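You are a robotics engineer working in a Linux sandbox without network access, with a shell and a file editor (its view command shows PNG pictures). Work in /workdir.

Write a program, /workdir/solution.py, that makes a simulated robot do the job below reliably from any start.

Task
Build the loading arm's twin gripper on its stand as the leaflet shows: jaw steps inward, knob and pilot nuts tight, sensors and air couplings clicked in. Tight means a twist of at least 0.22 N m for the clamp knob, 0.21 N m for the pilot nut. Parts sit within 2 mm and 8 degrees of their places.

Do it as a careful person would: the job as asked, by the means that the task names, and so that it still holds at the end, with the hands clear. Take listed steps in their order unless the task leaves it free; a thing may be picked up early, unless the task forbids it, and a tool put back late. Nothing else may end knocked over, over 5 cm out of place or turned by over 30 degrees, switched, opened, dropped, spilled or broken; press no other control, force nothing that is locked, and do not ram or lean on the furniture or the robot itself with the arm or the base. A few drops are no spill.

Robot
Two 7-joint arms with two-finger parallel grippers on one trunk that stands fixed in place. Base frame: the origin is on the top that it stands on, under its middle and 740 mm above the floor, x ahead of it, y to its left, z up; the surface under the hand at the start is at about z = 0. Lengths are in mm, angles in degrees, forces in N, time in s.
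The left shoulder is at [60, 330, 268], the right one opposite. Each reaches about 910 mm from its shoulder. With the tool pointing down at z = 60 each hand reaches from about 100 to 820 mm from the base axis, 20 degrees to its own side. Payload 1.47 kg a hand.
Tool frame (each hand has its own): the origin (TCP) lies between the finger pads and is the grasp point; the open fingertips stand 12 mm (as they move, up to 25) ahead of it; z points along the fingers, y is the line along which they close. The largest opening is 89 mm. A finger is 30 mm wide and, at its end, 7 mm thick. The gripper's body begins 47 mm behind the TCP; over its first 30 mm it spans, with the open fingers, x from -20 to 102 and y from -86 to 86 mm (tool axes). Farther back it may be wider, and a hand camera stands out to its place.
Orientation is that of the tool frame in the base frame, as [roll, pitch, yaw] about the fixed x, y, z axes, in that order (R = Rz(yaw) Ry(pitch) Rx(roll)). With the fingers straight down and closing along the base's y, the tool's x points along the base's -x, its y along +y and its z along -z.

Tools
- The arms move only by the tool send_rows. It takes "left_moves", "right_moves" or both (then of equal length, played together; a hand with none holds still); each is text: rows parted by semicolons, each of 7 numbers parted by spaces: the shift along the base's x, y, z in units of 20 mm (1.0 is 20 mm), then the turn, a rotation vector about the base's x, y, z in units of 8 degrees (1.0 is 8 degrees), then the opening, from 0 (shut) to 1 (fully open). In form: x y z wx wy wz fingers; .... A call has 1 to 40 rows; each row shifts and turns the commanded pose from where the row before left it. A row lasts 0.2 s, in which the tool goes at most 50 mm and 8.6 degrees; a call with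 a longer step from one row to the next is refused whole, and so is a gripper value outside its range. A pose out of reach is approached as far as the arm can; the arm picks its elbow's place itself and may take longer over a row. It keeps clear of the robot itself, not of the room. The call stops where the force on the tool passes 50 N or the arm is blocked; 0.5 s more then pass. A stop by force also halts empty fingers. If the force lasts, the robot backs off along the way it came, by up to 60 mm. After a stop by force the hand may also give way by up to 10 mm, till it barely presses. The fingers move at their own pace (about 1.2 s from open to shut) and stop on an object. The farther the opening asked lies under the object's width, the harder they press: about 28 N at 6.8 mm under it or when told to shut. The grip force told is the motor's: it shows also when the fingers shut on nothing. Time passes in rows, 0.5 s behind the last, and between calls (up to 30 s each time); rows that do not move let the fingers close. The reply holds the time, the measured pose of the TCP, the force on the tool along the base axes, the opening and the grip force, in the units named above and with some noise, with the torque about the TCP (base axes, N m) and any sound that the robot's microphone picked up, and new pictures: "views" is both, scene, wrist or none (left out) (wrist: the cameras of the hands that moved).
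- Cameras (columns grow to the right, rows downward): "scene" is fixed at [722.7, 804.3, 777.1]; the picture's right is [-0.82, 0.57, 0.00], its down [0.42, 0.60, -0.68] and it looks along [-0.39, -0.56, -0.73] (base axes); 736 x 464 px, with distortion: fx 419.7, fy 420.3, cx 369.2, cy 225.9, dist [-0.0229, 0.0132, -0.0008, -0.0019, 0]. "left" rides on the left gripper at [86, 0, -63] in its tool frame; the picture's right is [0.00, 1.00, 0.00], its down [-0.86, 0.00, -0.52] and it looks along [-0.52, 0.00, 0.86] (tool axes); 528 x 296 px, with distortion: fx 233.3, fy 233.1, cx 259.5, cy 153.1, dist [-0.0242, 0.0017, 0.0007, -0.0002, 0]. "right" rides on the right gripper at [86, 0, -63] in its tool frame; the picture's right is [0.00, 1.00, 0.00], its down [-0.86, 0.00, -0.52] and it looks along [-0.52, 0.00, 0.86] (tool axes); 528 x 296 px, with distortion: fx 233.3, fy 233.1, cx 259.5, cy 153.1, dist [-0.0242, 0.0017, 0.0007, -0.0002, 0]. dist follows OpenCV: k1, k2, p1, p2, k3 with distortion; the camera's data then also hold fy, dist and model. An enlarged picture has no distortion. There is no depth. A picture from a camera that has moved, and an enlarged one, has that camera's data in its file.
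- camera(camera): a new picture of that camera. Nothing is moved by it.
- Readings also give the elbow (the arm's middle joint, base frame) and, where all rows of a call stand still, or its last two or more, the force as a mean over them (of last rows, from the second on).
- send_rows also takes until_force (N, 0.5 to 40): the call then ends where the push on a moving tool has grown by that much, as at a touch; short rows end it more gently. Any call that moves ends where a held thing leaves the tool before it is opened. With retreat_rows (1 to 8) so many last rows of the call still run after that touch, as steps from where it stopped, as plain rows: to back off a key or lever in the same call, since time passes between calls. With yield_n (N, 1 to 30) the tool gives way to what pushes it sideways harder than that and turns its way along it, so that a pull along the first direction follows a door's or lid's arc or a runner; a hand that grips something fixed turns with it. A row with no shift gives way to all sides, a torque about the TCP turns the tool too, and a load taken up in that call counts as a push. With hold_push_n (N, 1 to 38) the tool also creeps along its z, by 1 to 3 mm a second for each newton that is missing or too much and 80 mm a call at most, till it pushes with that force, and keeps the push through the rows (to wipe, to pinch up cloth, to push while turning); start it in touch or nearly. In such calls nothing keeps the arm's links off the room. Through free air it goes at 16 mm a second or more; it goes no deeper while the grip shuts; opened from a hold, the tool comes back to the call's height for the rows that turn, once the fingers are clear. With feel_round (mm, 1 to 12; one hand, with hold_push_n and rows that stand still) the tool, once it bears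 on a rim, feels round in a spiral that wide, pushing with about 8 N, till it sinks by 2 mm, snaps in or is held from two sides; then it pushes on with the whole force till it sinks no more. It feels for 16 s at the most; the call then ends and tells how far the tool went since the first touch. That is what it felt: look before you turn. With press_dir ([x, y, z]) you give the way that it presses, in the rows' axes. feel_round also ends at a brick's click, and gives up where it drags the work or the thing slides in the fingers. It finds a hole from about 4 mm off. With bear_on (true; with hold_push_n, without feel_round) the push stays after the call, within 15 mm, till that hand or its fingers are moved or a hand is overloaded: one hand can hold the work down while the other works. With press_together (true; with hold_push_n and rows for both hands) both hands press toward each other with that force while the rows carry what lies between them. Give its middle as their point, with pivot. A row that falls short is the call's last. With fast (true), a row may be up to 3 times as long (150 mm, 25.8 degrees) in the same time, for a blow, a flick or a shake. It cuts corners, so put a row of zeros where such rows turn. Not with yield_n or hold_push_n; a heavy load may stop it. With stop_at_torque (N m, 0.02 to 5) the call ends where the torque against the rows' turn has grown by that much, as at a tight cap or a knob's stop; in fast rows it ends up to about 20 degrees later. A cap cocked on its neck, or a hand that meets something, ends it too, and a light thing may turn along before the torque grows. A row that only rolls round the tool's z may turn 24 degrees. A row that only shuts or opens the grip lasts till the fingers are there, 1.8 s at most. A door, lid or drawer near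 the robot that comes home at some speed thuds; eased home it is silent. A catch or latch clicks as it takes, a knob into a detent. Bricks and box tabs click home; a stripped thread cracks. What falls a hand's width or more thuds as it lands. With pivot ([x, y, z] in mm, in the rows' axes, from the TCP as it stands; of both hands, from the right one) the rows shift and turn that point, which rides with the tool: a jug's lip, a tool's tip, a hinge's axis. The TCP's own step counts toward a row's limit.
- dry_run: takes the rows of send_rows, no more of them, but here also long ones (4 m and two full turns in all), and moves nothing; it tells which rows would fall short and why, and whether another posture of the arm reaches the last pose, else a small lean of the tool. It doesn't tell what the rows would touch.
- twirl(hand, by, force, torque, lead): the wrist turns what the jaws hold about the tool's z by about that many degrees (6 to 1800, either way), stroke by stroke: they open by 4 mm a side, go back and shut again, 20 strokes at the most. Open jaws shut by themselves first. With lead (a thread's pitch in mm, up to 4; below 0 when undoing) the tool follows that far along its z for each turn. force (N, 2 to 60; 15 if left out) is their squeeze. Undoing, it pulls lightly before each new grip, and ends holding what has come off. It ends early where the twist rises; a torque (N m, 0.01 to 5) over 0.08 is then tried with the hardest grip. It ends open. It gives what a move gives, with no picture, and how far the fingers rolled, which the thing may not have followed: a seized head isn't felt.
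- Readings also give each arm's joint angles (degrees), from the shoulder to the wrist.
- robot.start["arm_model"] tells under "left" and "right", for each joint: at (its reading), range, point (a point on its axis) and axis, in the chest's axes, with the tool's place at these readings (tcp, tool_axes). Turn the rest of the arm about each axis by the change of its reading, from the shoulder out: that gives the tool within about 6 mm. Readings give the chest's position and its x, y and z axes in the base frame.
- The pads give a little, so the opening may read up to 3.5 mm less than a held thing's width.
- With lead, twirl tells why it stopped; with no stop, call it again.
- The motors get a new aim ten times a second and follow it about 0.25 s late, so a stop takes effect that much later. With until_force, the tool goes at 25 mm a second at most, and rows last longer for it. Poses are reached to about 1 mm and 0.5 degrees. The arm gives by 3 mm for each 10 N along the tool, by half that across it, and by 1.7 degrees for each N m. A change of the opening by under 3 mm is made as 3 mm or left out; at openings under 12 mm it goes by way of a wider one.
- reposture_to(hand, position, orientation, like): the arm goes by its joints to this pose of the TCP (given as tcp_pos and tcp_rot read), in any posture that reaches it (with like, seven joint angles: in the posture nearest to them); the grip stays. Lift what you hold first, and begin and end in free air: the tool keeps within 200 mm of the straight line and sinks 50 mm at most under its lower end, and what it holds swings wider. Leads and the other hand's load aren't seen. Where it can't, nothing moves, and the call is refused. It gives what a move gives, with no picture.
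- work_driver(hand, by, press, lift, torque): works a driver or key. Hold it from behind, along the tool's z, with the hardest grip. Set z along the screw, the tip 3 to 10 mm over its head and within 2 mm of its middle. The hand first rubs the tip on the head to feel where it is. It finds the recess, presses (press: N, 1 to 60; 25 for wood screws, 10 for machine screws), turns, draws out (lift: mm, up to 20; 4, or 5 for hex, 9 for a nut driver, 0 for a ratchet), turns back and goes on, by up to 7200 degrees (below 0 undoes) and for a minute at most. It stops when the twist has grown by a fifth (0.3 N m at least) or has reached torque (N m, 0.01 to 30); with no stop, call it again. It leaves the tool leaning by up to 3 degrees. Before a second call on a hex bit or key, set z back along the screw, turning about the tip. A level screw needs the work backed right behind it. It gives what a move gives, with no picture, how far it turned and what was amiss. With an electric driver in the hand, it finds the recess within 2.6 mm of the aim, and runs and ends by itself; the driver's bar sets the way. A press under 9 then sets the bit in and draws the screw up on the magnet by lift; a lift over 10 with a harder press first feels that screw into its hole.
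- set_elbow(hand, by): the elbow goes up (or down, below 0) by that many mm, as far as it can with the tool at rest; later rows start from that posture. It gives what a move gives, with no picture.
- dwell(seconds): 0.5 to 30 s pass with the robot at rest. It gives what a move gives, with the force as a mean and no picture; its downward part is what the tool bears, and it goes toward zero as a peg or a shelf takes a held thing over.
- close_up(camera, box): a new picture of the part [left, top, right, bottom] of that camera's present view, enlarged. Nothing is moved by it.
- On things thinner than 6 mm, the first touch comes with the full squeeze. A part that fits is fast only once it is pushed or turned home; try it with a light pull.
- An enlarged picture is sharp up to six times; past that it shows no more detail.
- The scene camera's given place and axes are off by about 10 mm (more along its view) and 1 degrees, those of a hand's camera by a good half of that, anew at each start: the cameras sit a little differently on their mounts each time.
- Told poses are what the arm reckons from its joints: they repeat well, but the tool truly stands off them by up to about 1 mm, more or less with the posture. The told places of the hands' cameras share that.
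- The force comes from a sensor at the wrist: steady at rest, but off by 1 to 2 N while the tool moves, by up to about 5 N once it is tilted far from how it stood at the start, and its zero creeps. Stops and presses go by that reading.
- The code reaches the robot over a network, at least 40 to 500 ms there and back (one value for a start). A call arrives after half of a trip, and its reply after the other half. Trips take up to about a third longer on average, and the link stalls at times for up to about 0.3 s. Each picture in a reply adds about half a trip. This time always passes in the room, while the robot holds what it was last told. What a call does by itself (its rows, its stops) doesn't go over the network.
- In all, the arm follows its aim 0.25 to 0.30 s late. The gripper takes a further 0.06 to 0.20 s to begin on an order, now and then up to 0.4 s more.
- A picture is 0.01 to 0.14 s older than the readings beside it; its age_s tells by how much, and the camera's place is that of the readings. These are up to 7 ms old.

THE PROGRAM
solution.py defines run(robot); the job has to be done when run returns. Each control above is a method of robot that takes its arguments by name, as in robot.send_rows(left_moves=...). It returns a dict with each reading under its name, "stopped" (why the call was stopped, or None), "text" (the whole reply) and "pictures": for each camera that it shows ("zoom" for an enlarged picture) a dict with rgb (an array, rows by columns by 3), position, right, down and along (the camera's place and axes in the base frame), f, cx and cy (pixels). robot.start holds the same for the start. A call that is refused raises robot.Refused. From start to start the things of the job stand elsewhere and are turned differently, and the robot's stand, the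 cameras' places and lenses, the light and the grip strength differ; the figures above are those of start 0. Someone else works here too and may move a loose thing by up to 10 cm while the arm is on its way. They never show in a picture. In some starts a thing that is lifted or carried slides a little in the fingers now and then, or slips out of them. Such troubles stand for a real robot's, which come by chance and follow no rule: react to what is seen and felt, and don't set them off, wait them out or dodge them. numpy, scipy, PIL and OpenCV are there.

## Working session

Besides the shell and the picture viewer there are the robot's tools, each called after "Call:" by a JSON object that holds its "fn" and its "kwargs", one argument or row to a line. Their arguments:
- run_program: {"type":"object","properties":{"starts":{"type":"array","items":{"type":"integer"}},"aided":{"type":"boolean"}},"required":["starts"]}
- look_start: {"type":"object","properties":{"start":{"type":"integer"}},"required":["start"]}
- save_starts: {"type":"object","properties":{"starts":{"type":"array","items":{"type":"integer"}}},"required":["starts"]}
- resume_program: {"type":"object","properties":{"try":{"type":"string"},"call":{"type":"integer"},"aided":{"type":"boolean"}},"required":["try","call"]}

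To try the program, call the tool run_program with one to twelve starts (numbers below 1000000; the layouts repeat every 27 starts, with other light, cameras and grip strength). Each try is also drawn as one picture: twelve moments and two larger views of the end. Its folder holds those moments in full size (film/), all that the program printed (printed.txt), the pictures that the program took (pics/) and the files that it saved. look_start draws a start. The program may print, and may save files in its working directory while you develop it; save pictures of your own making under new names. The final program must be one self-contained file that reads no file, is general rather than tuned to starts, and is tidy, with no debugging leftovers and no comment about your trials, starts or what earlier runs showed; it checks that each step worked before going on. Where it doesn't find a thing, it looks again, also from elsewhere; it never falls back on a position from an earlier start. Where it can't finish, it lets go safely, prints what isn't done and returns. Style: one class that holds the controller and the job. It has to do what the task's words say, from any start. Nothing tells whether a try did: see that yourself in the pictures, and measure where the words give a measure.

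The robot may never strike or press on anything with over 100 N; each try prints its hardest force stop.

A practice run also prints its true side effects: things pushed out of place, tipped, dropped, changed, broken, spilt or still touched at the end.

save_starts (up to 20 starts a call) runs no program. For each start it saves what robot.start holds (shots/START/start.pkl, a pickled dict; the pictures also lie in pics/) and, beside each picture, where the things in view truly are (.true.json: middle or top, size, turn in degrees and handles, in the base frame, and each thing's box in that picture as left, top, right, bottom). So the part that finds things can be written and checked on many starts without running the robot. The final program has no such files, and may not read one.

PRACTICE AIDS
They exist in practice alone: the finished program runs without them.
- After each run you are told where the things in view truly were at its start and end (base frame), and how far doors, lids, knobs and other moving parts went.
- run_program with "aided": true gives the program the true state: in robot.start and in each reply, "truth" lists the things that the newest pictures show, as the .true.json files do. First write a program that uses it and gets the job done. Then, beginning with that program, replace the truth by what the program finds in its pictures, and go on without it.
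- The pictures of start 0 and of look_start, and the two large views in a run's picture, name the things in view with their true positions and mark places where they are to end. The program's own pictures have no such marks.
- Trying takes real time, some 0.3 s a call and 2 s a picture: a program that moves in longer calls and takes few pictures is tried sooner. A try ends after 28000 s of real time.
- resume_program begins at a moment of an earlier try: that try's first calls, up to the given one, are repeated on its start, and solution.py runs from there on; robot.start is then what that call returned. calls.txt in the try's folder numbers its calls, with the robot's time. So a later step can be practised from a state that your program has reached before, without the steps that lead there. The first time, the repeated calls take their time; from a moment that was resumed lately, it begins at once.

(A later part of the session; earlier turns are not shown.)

```bash
cd /workdir && cat src/d_vision.py src/e_detect.py
```

```text
# ---------------------------------------------------------------- seeing

def pixels(view, points):
    """Where points, given in the camera's frame, show in its picture."""
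    depth = np.maximum(points[..., 2:], 1.0)
    return view['centre'] + view['f'] * points[..., :2] / depth


def camera_pose(picture):
    axes = np.c_[picture['right'], picture['down'], picture['along']]
    return pose_of(picture['position'], Rotation.from_matrix(axes).as_matrix())


def view_of(picture, pose, fingers):
    """A picture made ready for matching, with its camera's pose and the shapes in front of it."""
    raw = picture['rgb'].astype(np.float32)
    image = cv2.GaussianBlur(raw, (0, 0), 0.9)
    return dict(image=image, grain=1.0 + np.median(np.abs(raw - image)), f=picture['f'],
                centre=np.array([picture['cx'], picture['cy']]), pose=pose, fingers=fingers)


def on_plane(view, spots, height):
    """The points at a height over the bench that pixels show."""
    flat = (np.asarray(spots) - view['centre']) / view['f']
    rays = flat @ view['pose'][:3, :2].T + view['pose'][:3, 2]
    return view['pose'][:3, 3] + rays * (height - view['pose'][2, 3]) / np.minimum(rays[..., 2:], -1e-3)


def nearest_edges(view, spots, normals, reach):
    """For each spot the way along its normal to the likeliest edge, and how clear that edge is."""
    steps = np.arange(-reach - 1, reach + 1.01, 0.5)
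    grid = (spots[:, None] + steps[:, None] * normals[:, None]).astype(np.float32)
    profile = cv2.remap(view['image'], grid[..., 0], grid[..., 1], cv2.INTER_LINEAR,
                        borderMode=cv2.BORDER_REPLICATE)
    slope = np.linalg.norm(profile[:, 2:] - profile[:, :-2], axis=2)
    before, peak, after, steps = slope[:, :-2], slope[:, 1:-1], slope[:, 2:], steps[2:-2]
    contrast = (peak / (0.05 * profile[:, 2:-2].mean(2) + view['grain'])) ** 2
    clarity = np.where((peak >= before) & (peak > after), contrast / (contrast + 1), 0)
    best = np.arange(len(spots)), np.argmax(clarity * np.exp(-1.5 * (steps / reach) ** 2), 1)
    bend = np.minimum(before[best] - 2 * peak[best] + after[best], -1e-6)
    return steps[best[1]] + np.clip(0.25 * (before[best] - after[best]) / bend, -0.5, 0.5), clarity[best]


def seen_edges(view, solids, pose, camera, blockers):
    """The edge points of a model that show in a view, with their directions, in the model's frame."""
    to_camera = inverse(camera) @ pose
    size = max(np.max(s['high'] - s['low']) for s in solids)
    spacing = np.clip(4 * np.linalg.norm(to_camera[:3, 3]) / view['f'], max(1.0, size / 120), 3.0)
    points, directions = edge_points(solids, inverse(to_camera)[:3, 3], spacing)
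    local = place(to_camera, points)
    spots = pixels(view, local)
    keep = (local[:, 2] > 20) & (spots > 3).all(1) & (spots < np.array(view['image'].shape[1::-1]) - 4).all(1)
    keep &= np.abs((unit(local) * (directions @ to_camera[:3, :3].T)).sum(1)) < 0.97
    keep[keep] = ~hidden_by(blockers, place(pose, points[keep]), camera[:3, 3])
    return points[keep], directions[keep]


def fit_edges(sights, spread, reaches):
    """Finds the unknowns that lay models' edges on the pictures' edges.

    A sight is (view, solids, blockers, poses), where poses(unknowns) gives the model's and the
    camera's pose. The unknowns start at zero and are expected within spread; reaches lists, round
    by round, how far from the model an edge is sought. Returns the unknowns and, for each sight,
    the share of its edge points that lie on a clear edge.
    """
    spread = np.asarray(spread, float)
    free, unknowns = np.flatnonzero(spread > 0), np.zeros(len(spread))
    edges, shares = {}, np.zeros(len(sights))
    for round_, reach in enumerate(reaches):
        slopes, misses = [np.diag(3 / spread[free])], [-3 * unknowns[free] / spread[free]]
        for i, (view, solids, blockers, poses) in enumerate(sights):
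            pose, camera = poses(unknowns)
            if round_ % 4 == 0:
                edges[i] = seen_edges(view, solids, pose, camera, blockers)
            points, directions = edges[i]
            if len(points) < 12:
                shares[i] = 0
                continue
            local = place(inverse(camera) @ pose, points)
            spots = pixels(view, local)
            tangents = unit(pixels(view, place(inverse(camera) @ pose, points + 0.1 * directions)) - spots)
            normals = tangents[:, ::-1] * [-1, 1]
            scale = view['f'] / np.median(local[:, 2])
            window = max(2.0, reach * scale)
            miss, clarity = nearest_edges(view, spots, normals, window)
            weight = np.sqrt(clarity / (1 + (miss / (0.35 * window)) ** 2))
            slope = np.empty((len(points), len(free)))
            for column, j in enumerate(free):
                pose, camera = poses(unknowns + 0.01 * (np.arange(len(spread)) == j))
                moved = pixels(view, place(inverse(camera) @ pose, points))
                slope[:, column] = ((moved - spots) * normals).sum(1) / 0.01
            slopes.append(slope * weight[:, None])
            misses.append(miss * weight)
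            shares[i] = np.mean(clarity * np.exp(-(miss / max(1.3, 0.4 * scale)) ** 2))
        if len(free):
            unknowns[free] += np.linalg.lstsq(np.vstack(slopes), np.concatenate(misses), rcond=None)[0]
    return unknowns, shares


def fit_pose(views, solids, pose, spread, reaches, blockers=None):
    """A model's pose fitted to views, and the share of its edges that are found."""
    sights = [(view, solids, view['fingers'] if blockers is None else np.vstack([view['fingers'], blockers]),
               lambda change, view=view: (nudged(pose, change), view['pose'])) for view in views]
    change, shares = fit_edges(sights, spread, reaches)
    return nudged(pose, change), shares.mean()


# ---------------------------------------------------------------- finding things

COLOURS = ('black', 'grey', 'white', 'yellow', 'red', 'blue', 'green', 'wood')
EDGE_TURNS = 8
BORDER = 150
NOTHING = np.zeros((0, 16))


def ramp(value, low, high):
    return np.clip((value - low) / (high - low), 0, 1)


def blurred(image, sigma):
    return cv2.GaussianBlur(image, (0, 0), sigma)


def colours_in(image, likely):
    """How much each pixel differs from the bench, and how well it suits each of the colours."""
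    red, green, blue = np.log(image + 6).transpose(2, 0, 1)
    tone = np.dstack([(red + green + blue) / 3, blurred(red - green, 0.8), blurred(green - blue, 0.8)])
    plain = (np.abs(tone[..., 1] - 0.05) < 0.15) & (np.abs(tone[..., 2] - 0.1) < 0.2)
    sample = tone[plain & likely] if (plain & likely).sum() > 300 else tone.reshape(-1, 3)
    bench = np.median(sample[sample[:, 0] > np.percentile(sample[:, 0], 75) - 0.4], axis=0)
    small, local = tone[::3, ::3] - bench, np.zeros(3, np.float32)
    for limits, sigma in (((0.5, 0.04, 0.045), 9), ((0.2, 0.025, 0.03), 5), ((0.12, 0.02, 0.025), 4)):
        bare = np.float32(np.exp(-(((small - local) / limits) ** 4).sum(2, keepdims=True)))
        local = np.float32((blurred(small * bare, sigma) + 0.01 * local) / (blurred(bare, sigma)[..., None] + 0.01))
    light, warm, sand = (tone - bench - cv2.resize(local, tone.shape[1::-1])).transpose(2, 0, 1)
    odd = np.maximum.reduce([ramp(-light, 0.18, 0.42), ramp(light, 0.08, 0.2), ramp(-warm - sand, 0.025, 0.065),
                             ramp(np.hypot(warm, sand), 0.08, 0.16)])
    hues = {'yellow': ramp(sand, 0.2, 0.5) * ramp(sand - warm, 0.1, 0.3),
            'red': ramp(warm, 0.2, 0.5) * ramp(warm - sand, 0.1, 0.3),
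            'blue': ramp(-warm - sand, 0.35, 0.6) * ramp(-sand, 0.12, 0.3),
            'green': ramp(-warm, 0.1, 0.22) * ramp(sand - warm, 0.05, 0.2),
            'wood': ramp(np.minimum(warm, sand), 0.08, 0.18) * ramp(np.abs(sand - warm), 0.3, 0.2)}
    dull = odd * (1 - np.maximum.reduce(list(hues.values())))
    hues.update(black=dull * ramp(-light, 0.25, 0.75), grey=dull * ramp(light, -1.25, -0.7),
                white=dull * ramp(light, -0.45, -0.05))
    return odd, hues


def edge_maps(image, grain):
    """How clear an edge each pixel shows, for each direction of the edge's normal."""
    dx, dy = (cv2.Sobel(image, -1, *order, ksize=1) for order in ((1, 0), (0, 1)))
    xx, yy, xy = (dx * dx).sum(2), (dy * dy).sum(2), (dx * dy).sum(2)
    contrast = (xx + yy) / (0.1 * image.mean(2) + 2 * grain) ** 2
    angle = np.arange(EDGE_TURNS)[:, None, None] * 2 * np.pi / EDGE_TURNS
    agreement = (np.cos(angle) * (xx - yy) + np.sin(angle) * 2 * xy) / (xx + yy + 1e-6)
    return contrast / (contrast + 1) * np.maximum(agreement, 0) ** 2


def with_evidence(view, point, boxes=NOTHING):
    """A copy of a view at about a pixel per mm, with maps of what speaks for each colour and edge."""
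    shrink = min(1.0, 1.3 * np.linalg.norm(point - view['pose'][:3, 3]) / view['f'])
    image = cv2.resize(view['image'], None, fx=shrink, fy=shrink, interpolation=cv2.INTER_AREA)
    view = dict(view, image=image, f=view['f'] * shrink, centre=(view['centre'] + 0.5) * shrink - 0.5, full=view)
    grid = np.dstack(np.meshgrid(*(np.arange(4, size, 8) for size in image.shape[1::-1])))
    likely = ~hidden_by(np.vstack([boxes, view['fingers']]), on_plane(view, grid.reshape(-1, 2), 0), view['pose'][:3, 3])
    likely = cv2.resize(np.uint8(likely.reshape(grid.shape[:2])), image.shape[1::-1]) > 0
    view['odd'], view['hues'] = colours_in(image, likely)
    maps = [1.3 * view['hues'][colour] + 0.7 * view['odd'] - 1 for colour in COLOURS]
    maps = np.concatenate([maps, edge_maps(image, view['grain']) - 0.3])
    view['maps'] = np.pad(np.float32(maps), ((0, 0), (BORDER, BORDER), (BORDER, BORDER)))
    return view


def painted(view, solids, pose, stride=1):
    """The pixels that a model covers in a view, and the numbers of their colours."""
    to_camera = inverse(view['pose']) @ pose
    level = inverse(to_camera)[2, 3]
    solids = sorted((s for s in solids if s['colour']), key=lambda s: -abs(level - (s['low'][2] + s['high'][2]) / 2))
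    clouds = [np.clip(pixels(view, place(to_camera @ s['pose'], s['corners'])), -900, 1500) / stride for s in solids]
    origin = np.floor(np.vstack(clouds).min(0))
    labels = np.zeros(np.int32(np.vstack(clouds).max(0) - origin + 2)[::-1] * 2, np.uint8)
    for solid, cloud in zip(solids, clouds):
        cv2.fillConvexPoly(labels, cv2.convexHull(np.int32((cloud - origin) * 16)),
                           COLOURS.index(solid['colour']) + 1, shift=3)
    y, x = np.nonzero(labels[::2, ::2])
    return np.int32(np.c_[x, y] + origin) * stride, labels[2 * y, 2 * x].astype(int) - 1


def in_picture(view, spots, margin=0):
    return ((spots >= margin) & (spots < np.array(view['image'].shape[1::-1]) - margin)).all(-1)


def edge_layers(view, to_camera, points, directions):
    """The numbers of the maps that hold the evidence for a model's edge points."""
    dx, dy = (pixels(view, place(to_camera, points + 0.1 * directions)) - pixels(view, place(to_camera, points))).T
    return len(COLOURS) + np.int32(np.round((np.arctan2(dy, dx) / np.pi + 0.5) * EDGE_TURNS)) % EDGE_TURNS


def best_shift(view, solids, pose, reach, with_edges, blockers=NOTHING):
    """The evidence for a model, in mm squared, and the shift in pixels at which it is greatest."""
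    scale = view['f'] / np.linalg.norm(pose[:3, 3] - view['pose'][:3, 3])
    stride = 2 if len(solids) < 14 and solids[0]['high'][0] < 20 else 3
    spots, layers = painted(view, solids, pose, stride)
    weights = np.full(len(spots), (stride / scale) ** 2)
    if with_edges:
        to_camera = inverse(view['pose']) @ pose
        points, directions = seen_edges(view, solids, pose, view['pose'], blockers)
        spots = np.vstack([spots, np.int32(np.round(pixels(view, place(to_camera, points))))])
        layers = np.r_[layers, edge_layers(view, to_camera, points, directions)]
        weights = np.r_[weights, np.full(len(points), 12.0)]
    keep = in_picture(view, spots, -20)
    steps = np.arange(0, min(reach * scale, BORDER - 22) + 1, 1 if with_edges else 2).astype(int)
    shifts = np.dstack(np.meshgrid(*[np.r_[-steps[:0:-1], steps]] * 2)).reshape(-1, 2)
    _, height, width = view['maps'].shape
    starts = (layers[keep] * height + spots[keep, 1] + BORDER) * width + spots[keep, 0] + BORDER
    evidence = np.float32(weights[keep]) @ view['maps'].take(starts[:, None] + shifts @ [1, width])
    return evidence.max(), shifts[evidence.argmax()]


def slid(view, kind, pose, reach, with_edges):
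    """The greatest evidence for a thing that may lie up to reach from a pose, and its pose there."""
    evidence, shift = best_shift(view, MODELS[kind], pose, reach, with_edges, view['fingers'])
    middle = place(pose, MIDDLES[kind])
    moved = on_plane(view, pixels(view, place(inverse(view['pose']), middle)) + shift, middle[2])
    return evidence, pose_of(pose[:3, 3] + moved - middle, pose[:3, :3])


def shown_share(view, kind, pose, boxes):
    """How much of a thing's outline lies in the picture with nothing in front of it."""
    points = place(pose, MIDDLES[kind] + 0.85 * (CORNERS[kind][::3] - MIDDLES[kind]))
    local = place(inverse(view['pose']), points)
    shown = in_picture(view, pixels(view, local), 2) & (local[:, 2] > 20)
    return np.mean(shown & ~hidden_by(np.vstack([view['fingers'], boxes]), points, view['pose'][:3, 3]))


def examined(view, kind, pose, boxes):
    """A loose part fitted to a view from a pose near its own, with how well it suits."""
    pose, edges = fit_pose([view['full']], MODELS[kind], pose, [3, 3, 0, 0, 0, 10], [2.5, 2, 1.5, 1.2, 1, 0.7], boxes)
    spots, layers = painted(view, MODELS[kind], pose)
    keep = in_picture(view, spots)
    colour = view['maps'][layers[keep], spots[keep, 1] + BORDER, spots[keep, 0] + BORDER].sum() / max(keep.sum(), 1)
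    evidence = best_shift(view, MODELS[kind], pose, 0, True, view['fingers'])[0]
    return dict(thing_at(kind, pose), edges=edges, colour=colour, shown=shown_share(view, kind, pose, boxes),
                evidence=evidence * edges ** 0.5 * (1 if lies_as_usual(kind, pose) else 0.85),
                range=np.linalg.norm(pose[:3, 3] - view['pose'][:3, 3]))


def convincing(thing, expected=False):
    """Whether a fit shows a real part; where one is expected, it may be as pale as the bench."""
    colour = thing['colour'] + 0.4 * expected
    return thing['edges'] > 0.33 and colour > 0.3 and thing['edges'] + colour / 2 > 0.7


def part_at(view, pixel, kinds, boxes, level=0.0):
    """The loose part that explains the picture round a pixel best, or None."""
    spot = np.r_[on_plane(view, pixel, level + 12)[:2], level]
    rough = []
    for kind in kinds:
        reach = 30 if kind == 'body' else 16
        tries = [(*slid(view, kind, rested(kind, rotation, spot), reach, False), kind) for rotation in attitudes(kind)]
        tries.sort(key=lambda entry: -entry[0])
        rough += tries[:8] + [entry for entry in tries[8:] if lies_as_usual(kind, entry[1])][:8]
    most = max(entry[0] for entry in rough)
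    closer = [(*slid(view, kind, pose, 5, True), kind) for evidence, pose, kind in rough if evidence > 0.3 * most]
    closer.sort(key=lambda entry: -entry[0] * (1 if lies_as_usual(entry[2], entry[1]) else 0.85))
    found = [examined(view, kind, pose, boxes) for _, pose, kind in closer[:5]]
    found = [thing for thing in found if convincing(thing) and not overlaps(thing, boxes)]
    return max(found, key=lambda thing: thing['evidence'], default=None)


def overlaps(thing, boxes):
    return (distances(boxes, place(thing['pose'], filling(thing['kind']))) < 0).any(0).mean() > 0.15


def kinds_at(view, pixel, scale):
    """The kinds of part that the colours round a pixel leave possible."""
    x, y = np.int32(pixel)
    reach = int(14 * scale)
    area = {colour: hue[max(y - reach, 0):y + reach, max(x - reach, 0):x + reach].sum() / scale ** 2
            for colour, hue in view['hues'].items()}
    needs = {'cover': area['red'] > 120, 'piston': area['yellow'] > 120, 'sensor': area['yellow'] > 50,
             'coupling': area['yellow'] > 15 and area['white'] + area['blue'] > 10,
             'jaw': area['black'] > 70, 'knob': area['black'] > 250,
             'nut': area['grey'] > 150, 'body': area['grey'] > 300}
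    return [kind for kind, possible in needs.items() if possible]


def parts_in(view, boxes, known, on_bench):
    """The loose parts in a view besides those that are known; on_bench tells where parts can lie."""
    eye, hues = view['pose'][:3, 3], view['hues']
    left = np.float32(view['odd'] * (1 - np.maximum.reduce([hues['blue'], hues['green'], hues['wood']])))
    scale = view['f'] / np.linalg.norm(on_plane(view, np.array(left.shape[::-1]) / 2, 10) - eye)
    grown = np.vstack([boxes, view['fingers']]) + np.r_[np.zeros(12), 2.5, 2.5, 2.5, 0]
    found = []

    def explain(thing):
        spots = painted(view, MODELS[thing['kind']], thing['pose'])[0]
        mask = np.zeros(left.shape, np.uint8)
        mask[tuple(spots[in_picture(view, spots)].T[::-1])] = 1
        left[cv2.dilate(mask, np.ones((5, 5))) > 0] = 0

    for thing in known:
        explain(thing)
    y, x = np.nonzero(left[::3, ::3] > 0.2)
    points = on_plane(view, 3 * np.c_[x, y], 1)
    covered = np.zeros(left[::3, ::3].shape, np.uint8)
    covered[y, x] = hidden_by(grown, points, eye) | ~on_bench(points)
    left[np.kron(covered, np.ones((3, 3), bool))[:left.shape[0], :left.shape[1]] > 0] = 0
    surround = blurred(np.float32(view['odd']), 30 * scale)
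    for _ in range(24):
        bulk = blurred(left, 4 * scale) * (surround < 0.85)
        y, x = np.unravel_index(bulk.argmax(), bulk.shape)
        if bulk[y, x] < 0.42:
            break
        others = np.vstack([boxes] + [thing['boxes'] for thing in known + found])
        kinds = kinds_at(view, (x, y), scale)
        thing = part_at(view, (x, y), kinds, others) if kinds else None
        if thing:
            found.append(thing)
            explain(thing)
        cv2.circle(left, (int(x), int(y)), int((6 if thing else 14) * scale), 0, -1)
    return found


def rough_poses(views, kind, colour, boxes=NOTHING):
    """The places where a big thing's footprint covers much of its colour in plan, the best first."""
    cell, solids = 5.0, [solid for solid in MODELS[kind] if solid['colour'] == colour]
    x, y = np.meshgrid(np.arange(-100, 1000, cell), np.arange(-800, 800, cell), indexing='ij')
    plan = np.stack([x, y, np.full(x.shape, solids[0]['high'][2])], -1)
    total, count = np.zeros(x.shape, np.float32), np.zeros(x.shape, np.float32)
    for view in views:
        local = place(inverse(view['pose']), plan)
        spots = np.float32(pixels(view, local))
        hue = cv2.remap(np.float32(view['hues'][colour]), spots[..., 0], spots[..., 1], cv2.INTER_LINEAR)
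        shown = in_picture(view, spots) & (local[..., 2] > 20)
        marked = shown & (hue > 0.2)
        shown[marked] = ~hidden_by(np.vstack([boxes, view['fingers']]), plan[marked], view['pose'][:3, 3])
        total, count = total + hue * shown, count + shown
    steps, yaws = np.arange(-38, 39) * cell, np.arange(-180, 0, 3.0)
    patch = np.stack([*np.meshgrid(steps, steps, indexing='ij'), np.full((77, 77), 3.0)], -1).reshape(-1, 3)
    scores = []
    for yaw in yaws:
        away = distances(bounds(solids, frame(yaw=yaw)), patch).min(0).reshape(77, 77)
        mask = np.float32((away <= 0) - 0.6 * ((away > 4) & (away < 24))) / (away <= 0).sum()
        scores.append(cv2.filter2D(total / np.maximum(count, 1), -1, np.float32(mask), borderType=cv2.BORDER_CONSTANT))
    scores, poses = np.array(scores), []
    while len(poses) < 3 and scores.max() > 0.3:
        k, i, j = np.unravel_index(scores.argmax(), scores.shape)
        poses.append(frame(x[i, j], y[i, j], yaw=yaws[k]))
        scores[:, np.hypot(x - x[i, j], y - y[i, j]) < 120] = 0
    return poses


def big_thing(views, kind, poses, reach, boxes=NOTHING):
    """A big thing fitted to the views that show most of it, from the best of some rough poses; or None."""
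    shares = [shown_share(view, kind, poses[0], boxes) for view in views]
    views = [views[i] for i in np.argsort(shares)[::-1][:3] if shares[i] > 0.45]
    if not views:
        return None
    free = [4, 4, 4, 8, 8, 3] if kind == 'bar' else [4, 4, 0, 0, 0, 3]
    found = []
    for _, pose in sorted((slid(views[0], kind, pose, reach, True) for pose in poses), key=lambda e: -e[0])[:3]:
        pose, edges = fit_pose([view['full'] for view in views], MODELS[kind], pose, free,
                               [4, 3, 3, 2, 2, 1.5, 1, 1], boxes)
        evidence = sum(best_shift(view, MODELS[kind], pose, 0, True, view['fingers'])[0] for view in views)
        found.append(dict(thing_at(kind, pose), edges=edges, evidence=evidence))
    best = max(found, key=lambda thing: thing['evidence'])
    return best if best['edges'] > 0.3 and best['evidence'] > 0 else None


def lies_about(kind, pose):
    """The poses to try for a big thing whose footprint is roughly known."""
    lies = [(12, 0), (0, 0), (9.5, 18), (9.5, -18)] if kind == 'bar' else [(0, 0)]
    return [pose @ frame(yaw=flip + turned) @ frame(z=height, roll=roll)
            for flip in (0, 180) for turned in (0, -2.5, 2.5) for height, roll in lies]


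def leaflet_in(view, stand):
    """The leaflet's pose: where, behind the stand, its outline and its frames lie on most edges of a view."""
    points, directions = edge_points(LEAFLET, np.array([0, -500, 600.0]), 20)
    shifts = np.array(list(itertools.product(np.arange(-130, 131, 3.0), np.arange(150, 301, 3.0), [0])))
    maps, best = np.array([blurred(layer, 1.0) for layer in view['maps']]), (-np.inf, None)
    for yaw in np.arange(-21, 21.1, 1.5):
        to_camera, turned = inverse(view['pose']) @ stand, frame(yaw=yaw)
        layers = edge_layers(view, to_camera @ frame(y=230) @ turned, points, directions)
        spots = pixels(view, place(to_camera, place(turned, points) + shifts[:, None]))
        x, y = np.clip(np.int32(spots + BORDER + 0.5), 0, np.array(maps.shape[:0:-1]) - 1).transpose(2, 0, 1)
        evidence = np.maximum(maps[layers, y, x], 0).mean(1)
        if evidence.max() > best[0]:
            best = evidence.max(), stand @ frame(*shifts[evidence.argmax()]) @ turned
    return best[1]


def in_sight(tool, points, farthest, boxes):
    """Which points a hand's camera sees well from a pose: over the fingers, near enough and from above."""
    camera = tool @ CAMERA_MOUNT
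    local = place(inverse(camera), points)
    (across, down), ranges = (local[:, :2] / np.maximum(local[:, 2:], 1)).T, np.linalg.norm(local, axis=1)
    seen = (np.abs(across) < 1.02) & (down > -0.56) & (down < 0.1) & (ranges < min(farthest, camera[2, 3] / 0.6))
    seen[seen] = ~hidden_by(boxes, points[seen], camera[:3, 3])
    return seen


def rough_mount(view):
    """The place of a hand's camera on the tool, from where the open fingers show in its picture."""
    view, best = with_evidence(view, view['tool'][:3, 3]), (-np.inf, None)
    for depth in range(-21, 22, 3):
        mount = CAMERA_MOUNT @ frame(z=depth)
        evidence, shift = best_shift(dict(view, pose=view['tool'] @ mount), finger_solids(view['opening']),
                                     view['tool'], 24, True)
        if evidence > best[0]:
            best = evidence, mount @ frame(*(-shift * inverse(mount)[2, 3] / view['f']))
    return best[1]


def calibrated(mount, finger_views, stand_views, stand):
    """A camera's mount and the stand's pose fitted together, and the share of edges found."""
    def camera(view, change):
        return view['tool'] @ mount @ nudged(frame(), change[:6])

    sights = [(view, finger_solids(view['opening']), NOTHING, lambda c, view=view: (view['tool'], camera(view, c)))
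              for view in finger_views]
    sights += [(view, MODELS['stand'], view['fingers'], lambda c, view=view: (nudged(stand, c[6:]), camera(view, c)))
               for view in stand_views]
    change, shares = fit_edges(sights, [4, 4, 4, 0.6, 0.6, 0.6, 5, 5, 0.4, 0, 0, 2], [3, 2.5, 2, 1.5, 1.5, 1, 1, 0.7])
    return mount @ nudged(frame(), change[:6]), nudged(stand, change[6:]), np.median(shares)
```

```bash
cd /workdir && cat src/b_models.py src/f_plan.py
```

```text
# ---------------------------------------------------------------- the things of the job

BAR_SEAT = 28.0             # heights over the bench, on the stand
BAR_TOP = 40.0
RODS = (-85.0, 85.0)
SLOTS = (90.0, 210.0, 330.0)
SOCKET_X, SOCKET_Y = 146.0, 15.0
RACK_TOP = 15.5
RACK_HOLES = {'sensor': (-60.0, -20.0), 'coupling': (20.0, 60.0)}


def polar(radius, angle):
    return radius * np.cos(np.radians(angle)), radius * np.sin(np.radians(angle))


def stand_model():
    solids = [block(-149.6, 149.6, -47.7, 47.7, 0, 10, 'green'), post(30, 10, 27.4, 'blue'),
              post(4, 28, 56, 'grey', chamfer=1), block(-120.3, -29.9, -45.8, -34.4, 10, 10.1, 'white'),
              post(4, 28, 39, 'grey', -36, chamfer=1), post(3, 28, 39, 'grey', 36, chamfer=1)]
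    for side in (frame(), frame(yaw=180)):
        solids += [block(29, 140, -8, 8, 10, 27.7, 'green', side),
                   block(106.2, 129.8, -23.8, 23.8, 10, 27.7, 'green', side)]
    return solids


def bar_model():
    solids = [block(-161.8, 161.8, -28.9, 28.9, 0, 11.9, 'blue', corner=5),
              hole(4.3, 0, 11.9), hole(4.2, 0, 11.9, -36), hole(3.2, 0, 11.9, 36)]
    for rod in RODS:
        solids.append(post(4, 11.9, 85.8, 'grey', rod, chamfer=1))
        solids += [post(2.7, 11.9, 17.4, 'grey', rod + x, y, 0.8) for x, y in (polar(20, a) for a in SLOTS)]
    for x in (-SOCKET_X, SOCKET_X):
        solids += [post(9.6, 11.9, 12, 'yellow', x, SOCKET_Y), hole(5.25, 0, 12, x, SOCKET_Y),
                   post(9.6, 11.9, 12, 'white', x, -SOCKET_Y), hole(3.75, 0, 12, x, -SOCKET_Y)]
    return solids


def body_model():
    solids = [lathe([(29, 0), (29, 12), (29, 25.4)], 'grey')]
    land = [polar(29, a) for a in np.linspace(-47, 47, 14)] + [polar(13.2, 30.5), polar(13.2, -30.5)]
    for angle in SLOTS:
        solids += [prism(land, 25.4, 35.6, 'grey', frame(yaw=angle + 60)),
                   block(27.5, 34, -5.8, 5.8, 17.6, 25.4, 'grey', frame(yaw=angle)),
                   post(2.45, 25.4, 33.6, 'grey', *polar(18.55, angle), 0.8)]
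    return solids + [hole(11, 12, 25.4, chamfer=0), hole(4.4, 0, 12)]


def rack_model():
    holes = [hole(radius, 3, RACK_TOP, x, chamfer=0.5)
             for kind, radius in (('sensor', 5.2), ('coupling', 3.65)) for x in RACK_HOLES[kind]]
    return [block(-85, 85, -18, 18, 0, RACK_TOP, 'white', corner=4)] + holes


MODELS = {
    'stand': stand_model(),
    'rack': rack_model(),
    'rest': [block(-110, -90, -38, 38, 0, 12, 'wood'), block(90, 110, -38, 38, 0, 12, 'wood'),
             block(-90, 90, -8, 8, 0, 6, 'wood')],
    'bar': bar_model(),
    'knob': [post(10, 0, 10, 'black'), post(17.6, 10, 32, 'black', chamfer=1), hole(4.3, 0, 32, chamfer=1.2)],
    'body': body_model(),
    'piston': [lathe([(9.8, 0), (10.4, 0.6), (10.4, 21.6), (9.8, 22.2)], 'yellow'),
               post(7.9, 22.2, 44.9, 'yellow', chamfer=0.7), hole(4.4, 0, 44.9)],
    'jaw': [block(-13, 12.9, -5.9, 5.9, 0, 9.6, 'black'), block(0.2, 12.9, -5.9, 5.9, 9.6, 17.8, 'black'),
            block(7.4, 12.9, -5.9, 5.9, 17.8, 28.8, 'black'), hole(2.75, 0, 9.6, -6.6, chamfer=0.6)],
    'cover': [post(24, 0, 4.6, 'red', chamfer=0.75), post(13, 4.6, 23.8, 'red', chamfer=0.75),
              hole(8.3, 0, 23.8)],
    'nut': [lathe([(12.5, 0), (14, 1.5), (14, 20.5), (12.5, 22)], 'grey'), hole(4.3, 0, 22, chamfer=1.5)],
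    'coupling': [lathe([(2.7, 0), (3.4, 0.8), (3.4, 10)], 'yellow'), post(8, 10, 15, 'yellow'),
                 post(6.5, 15, 34, 'white'), post(7, 34, 38, 'blue', chamfer=0.8)],
    'sensor': [lathe([(4.1, 0), (4.9, 0.8), (4.9, 9.9)], 'grey'), post(8, 9.9, 13.9, 'grey'),
               post(6.5, 13.9, 35.9, 'yellow'), post(6.5, 35.9, 43.7, 'black', chamfer=1.5)],
}

# How many of each loose part there are, and the ways (roll, pitch) in which it can lie, the usual one first.
COUNTS = {'knob': 1, 'body': 2, 'piston': 2, 'jaw': 6, 'cover': 2, 'nut': 2, 'coupling': 2, 'sensor': 2}
RESTING = {
    'bar': [(0, 0)],
    'knob': [(0, 0), (0, 180), (0, 90)],
    'body': [(0, 0), (0, 180), (90, 0)],
    'piston': [(0, 0), (0, 90), (0, 180)],
    'jaw': [(0, 0), (90, 0), (-90, 0), (0, 90), (0, -136.7)],
    'cover': [(0, 0), (0, 180), (0, 120)],
    'nut': [(0, 0), (0, 90)],
    'coupling': [(0, 93.5), (0, 180)],
    'sensor': [(0, 93), (0, 180)],
}
CORNERS = {kind: np.vstack([place(solid['pose'], solid['corners']) for solid in solids if solid['colour']])
           for kind, solids in MODELS.items()}
MIDDLES = {kind: np.array([0, 0, corners[:, 2].max() / 2]) for kind, corners in CORNERS.items()}


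def rested(kind, rotation, spot):
    """The pose of a thing with that rotation whose middle is over a spot, and which touches the spot's level."""
    middle = rotation @ MIDDLES[kind]
    return pose_of([spot[0] - middle[0], spot[1] - middle[1], spot[2] - (CORNERS[kind] @ rotation[2]).min()], rotation)


def period(kind, roll, pitch):
    """The turn on the bench after which a part that lies that way looks the same."""
    return 360 if kind in ('bar', 'jaw') or (roll + pitch) % 180 else 120 if kind == 'body' else 1


@functools.lru_cache(maxsize=None)
def filling(kind):
    """Points that fill a part's material evenly."""
    axes = (np.arange(low + 1, high, 4) for low, high in zip(CORNERS[kind].min(0), CORNERS[kind].max(0)))
    points = np.array(list(itertools.product(*axes)))
    return points[within(MODELS[kind], points)]


@functools.lru_cache(maxsize=None)
def attitudes(kind):
    """The rotations in which a loose part is sought."""
    return [frame(0, 0, 0, *way, yaw)[:3, :3] for way in RESTING[kind] for yaw in range(0, period(kind, *way), 15)]


def thing_at(kind, pose):
    return dict(kind=kind, pose=pose, boxes=bounds(MODELS[kind], pose))


def lies_as_usual(kind, pose):
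    return frame(0, 0, 0, *RESTING[kind][0])[2, :3] @ pose[2, :3] > 0.95


# The leaflet's face with its printed frames, and the room that it takes on its easel, from the middle of its foot.
FACE = frame(roll=60)
LEAFLET = ([block(-215, 215, 0, 305, -4, 0, 'white', FACE), block(58, 196, 29, 70, 0, 0.1, 'blue', FACE)]
           + [block(x, x + 103, y, y + 89, 0, 0.1, 'white', FACE) for x in (-206, -103, 0, 103) for y in (98, 187)]
           + [block(x0, x1, 9, 98, 0, 0.1, 'white', FACE) for x0, x1 in ((-206, -103), (-103, 51.5), (51.5, 206))])
EASEL = [block(-219, 219, 0, 312, -10, 2, 'white', FACE), block(-217, 217, 0, 190, 0, 3, 'white'),
         block(-110, 110, 55, 200, 0, 90, 'white'), block(-110, 110, 110, 200, 0, 190, 'white')]
WALL = [block(-1500, 1500, 452, 700, -50, 1500, 'white')]       # in the stand's frame
# ---------------------------------------------------------------- the leaflet's steps and the ways to hold a part

# Each part and its seat in the stand's frame, in the leaflet's order.
STEPS = ([('bar', frame(z=BAR_SEAT)), ('knob', frame(z=BAR_TOP))]
         + [('body', frame(rod, 0, BAR_TOP)) for rod in RODS]
         + [('piston', frame(rod, 0, 52.2)) for rod in RODS]
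         + [('jaw', frame(rod, 0, 65.5, yaw=slot) @ frame(25.15)) for rod in RODS for slot in SLOTS]
         + [('cover', frame(rod, 0, 75.8)) for rod in RODS]
         + [('nut', frame(rod, 0, 100)) for rod in RODS]
         + [('coupling', frame(x, -SOCKET_Y, 30)) for x in (-SOCKET_X, SOCKET_X)]
         + [('sensor', frame(x, SOCKET_Y, 30)) for x in (-SOCKET_X, SOCKET_X)])
SCREWS, PLUGS = ('knob', 'nut'), ('coupling', 'sensor')

# How far over its seat a part first meets what guides it, and how far the tool may lean there.
ENTRY = {'bar': 28, 'knob': 16, 'body': 74, 'piston': 62, 'jaw': 10, 'cover': 38, 'nut': 14,
         'coupling': 10, 'sensor': 10}
SEAT_LEAN = {'bar': 12, 'coupling': 42, 'sensor': 42}
STANDOFF = 62.0             # the height from which a hand looks at a part before it takes it
HOVER = 22.0                # and over the entry, from which it looks at the seat

# Where the pads can take a part: the point between them, the tool's turn there, the width, and what it costs.
ACROSS, ALONG, UPRIGHT = frame(roll=180), frame(roll=180, yaw=90), frame(roll=90)
HOLDS = {
    'bar': [((0, 0, 12), ACROSS, 58, 0)] + [((x, 0, 6), frame(roll=180 + skew), 58 + bool(skew), 25 + 2 * abs(skew))
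                                            for x in (-31, 31) for skew in (0, -10, 10, -17, 17)],
    'knob': [((0, 0, 21), ACROSS, 35, 0)],
    'body': [((0, 7, 27), ALONG, 58, 0)],
    'piston': [((0, 0, 36), ACROSS, 16, 0), ((0, 0, 11), ACROSS, 21, 20)],
    'jaw': [((8, 0, 21.5), ACROSS, 12, 0), ((0, 0, 6.5), ALONG, 26, 20), ((10, 0, 14.4), UPRIGHT, 29, 40)]
    + [((0, 0, 6.5), frame(roll=180, yaw=side * skew), width, 45)
       for skew, width in ((22, 21), (45, 27), (68, 29)) for side in (-1, 1)],
    'cover': [((0, 0, 19), ACROSS, 26, 0), ((0, 0, 2.3), ACROSS, 48, 20)],
    'nut': [((0, 0, 12), ACROSS, 27, 0)],
    'coupling': [((0, 0, 28), ACROSS, 13, 0)],
    'sensor': [((0, 0, 32), ACROSS, 13, 0)],
}
# Where that point can lie on a pad: across it, back from its tip, and what that costs.
PAD_SPOTS = [(0, 9, 0), (0, 5.5, 6), (0, 4, 12)] + [
    (side * across, depth, cost) for side in (-1, 1) for across, depth, cost in ((9, 6, 10), (11, 4, 16), (12, 3, 26))]


def spins(kind):
    """The turns about its own axis that leave a part as it is."""
    count = {'bar': 1, 'jaw': 1, 'body': 3}.get(kind, 24)
    return np.array([frame(yaw=360 * i / count) for i in range(count)])


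@functools.lru_cache(maxsize=None)
def grips(kind):
    """The ways to hold a kind of part: the tool's pose in the part's frame, the width and a cost."""
    found, boxes = [], bounds(MODELS[kind], frame())
    flips = (0,) if len(spins(kind)) > 3 else (0, 180)
    for point, closing, width, hold_cost in HOLDS[kind]:
        tip, bulk = fingertip(width), hand_balls(width)[hand_balls(width)[:, 3] > 1]
        pads = [(x, side * (width / 2 + 1), tip - z) for x in range(-15, 16, 3) for z in range(0, 38, 3)
                for side in (-1, 1)]
        for flip, angle, (across, depth, cost) in itertools.product(flips, range(0, 360, 10), PAD_SPOTS):
            if kind in SCREWS and across and not angle:
                continue
            pose = frame(*point) @ closing @ frame(pitch=angle, yaw=flip) @ frame(across, 0, depth - tip)
            if ((distances(boxes, place(pose, bulk[:, :3])) - bulk[:, 3]).min() > 0
                    and not within(MODELS[kind], place(pose, pads)).any()):
                found.append(dict(pose=pose, width=width, cost=hold_cost + cost))
    return found


@functools.lru_cache(maxsize=None)
def part_points(kind):
    """Points spread through a part, to keep it clear of other things."""
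    return np.vstack([place(solid['pose'], list(itertools.product(*(
        np.linspace(low, high, int((high - low) / 18) + 2) for low, high in zip(solid['low'], solid['high'])))))
        for solid in MODELS[kind] if solid['colour']])


def stance(hand, tool, width, rise, boxes):
    """The cost of coming straight down to a pose, and the opening to do it with; None if it can't be done."""
    closed = hand_balls(width)
    if (place(tool, closed[:, :3])[:, 2] - 1.25 * closed[:, 3]).min() < 0.9:
        return None
    found = posture(hand, tool)
    if found is None:
        return None
    options = []
    for slack, cost in ((10, 0), (5, 8)):
        balls, room = np.vstack([closed, hand_balls(width + slack)]), 7.0
        for height in (0, rise, rise / 4, rise / 2):
            room = min(room, clearance(hand, raised(tool, height), balls, boxes))
            if room < 0.7:
                break
        else:
            options.append((cost + 4 * (7 - room) + (found[0][6] / 70) ** 2 + (found[0][4] / 40) ** 2, width + slack))
        if room > 4:
            break
    return min(options, default=None)


def stances(hand, kind, pose, boxes, rise, steepest=66, bias=lambda tool: 0):
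    """How a hand can stand at a part: the least cost for each grip, and a function that ranks a grip's stances."""
    tools = pose @ spins(kind) @ np.array([grip['pose'] for grip in grips(kind)])[:, None]
    lean = np.degrees(np.arccos(np.clip(-tools[..., 2, 2], -1, 1)))
    askew = np.degrees(np.arcsin(np.minimum(np.abs(tools[..., 2, 1]), 1)))
    least = np.where((lean <= steepest) & (askew < (30 if kind == 'bar' else 8)), lean ** 2 / 100 + askew, np.inf)

    @functools.lru_cache(maxsize=None)
    def ranked(number):
        options = []
        for tool, cost in zip(tools[number], least[number]):
            found = cost < np.inf and stance(hand, tool, grips(kind)[number]['width'], rise, boxes)
            if found:
                options.append(dict(tool=tool, cost=cost + found[0] + bias(tool), opening=found[1]))
        return sorted(options, key=lambda option: option['cost'])

    return least.min(1), ranked


def cheapest(kind, start, end):
    """The best grip for taking a part from one set of stances to another, with its stances; or None."""
    costs = np.array([grip['cost'] for grip in grips(kind)])
    floor, found = costs + start[0] + end[0], []
    for number in np.argsort(floor):
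        if len(found) == 5 or floor[number] >= min([np.inf] + [plan['cost'] for plan in found]):
            break
        if start[1](number) and end[1](number):
            take, puts = start[1](number)[0], end[1](number)
            found.append(dict(grip=number, take=take, puts=puts, cost=costs[number] + take['cost'] + puts[0]['cost']))
    return min(found, key=lambda plan: plan['cost'], default=None)
```

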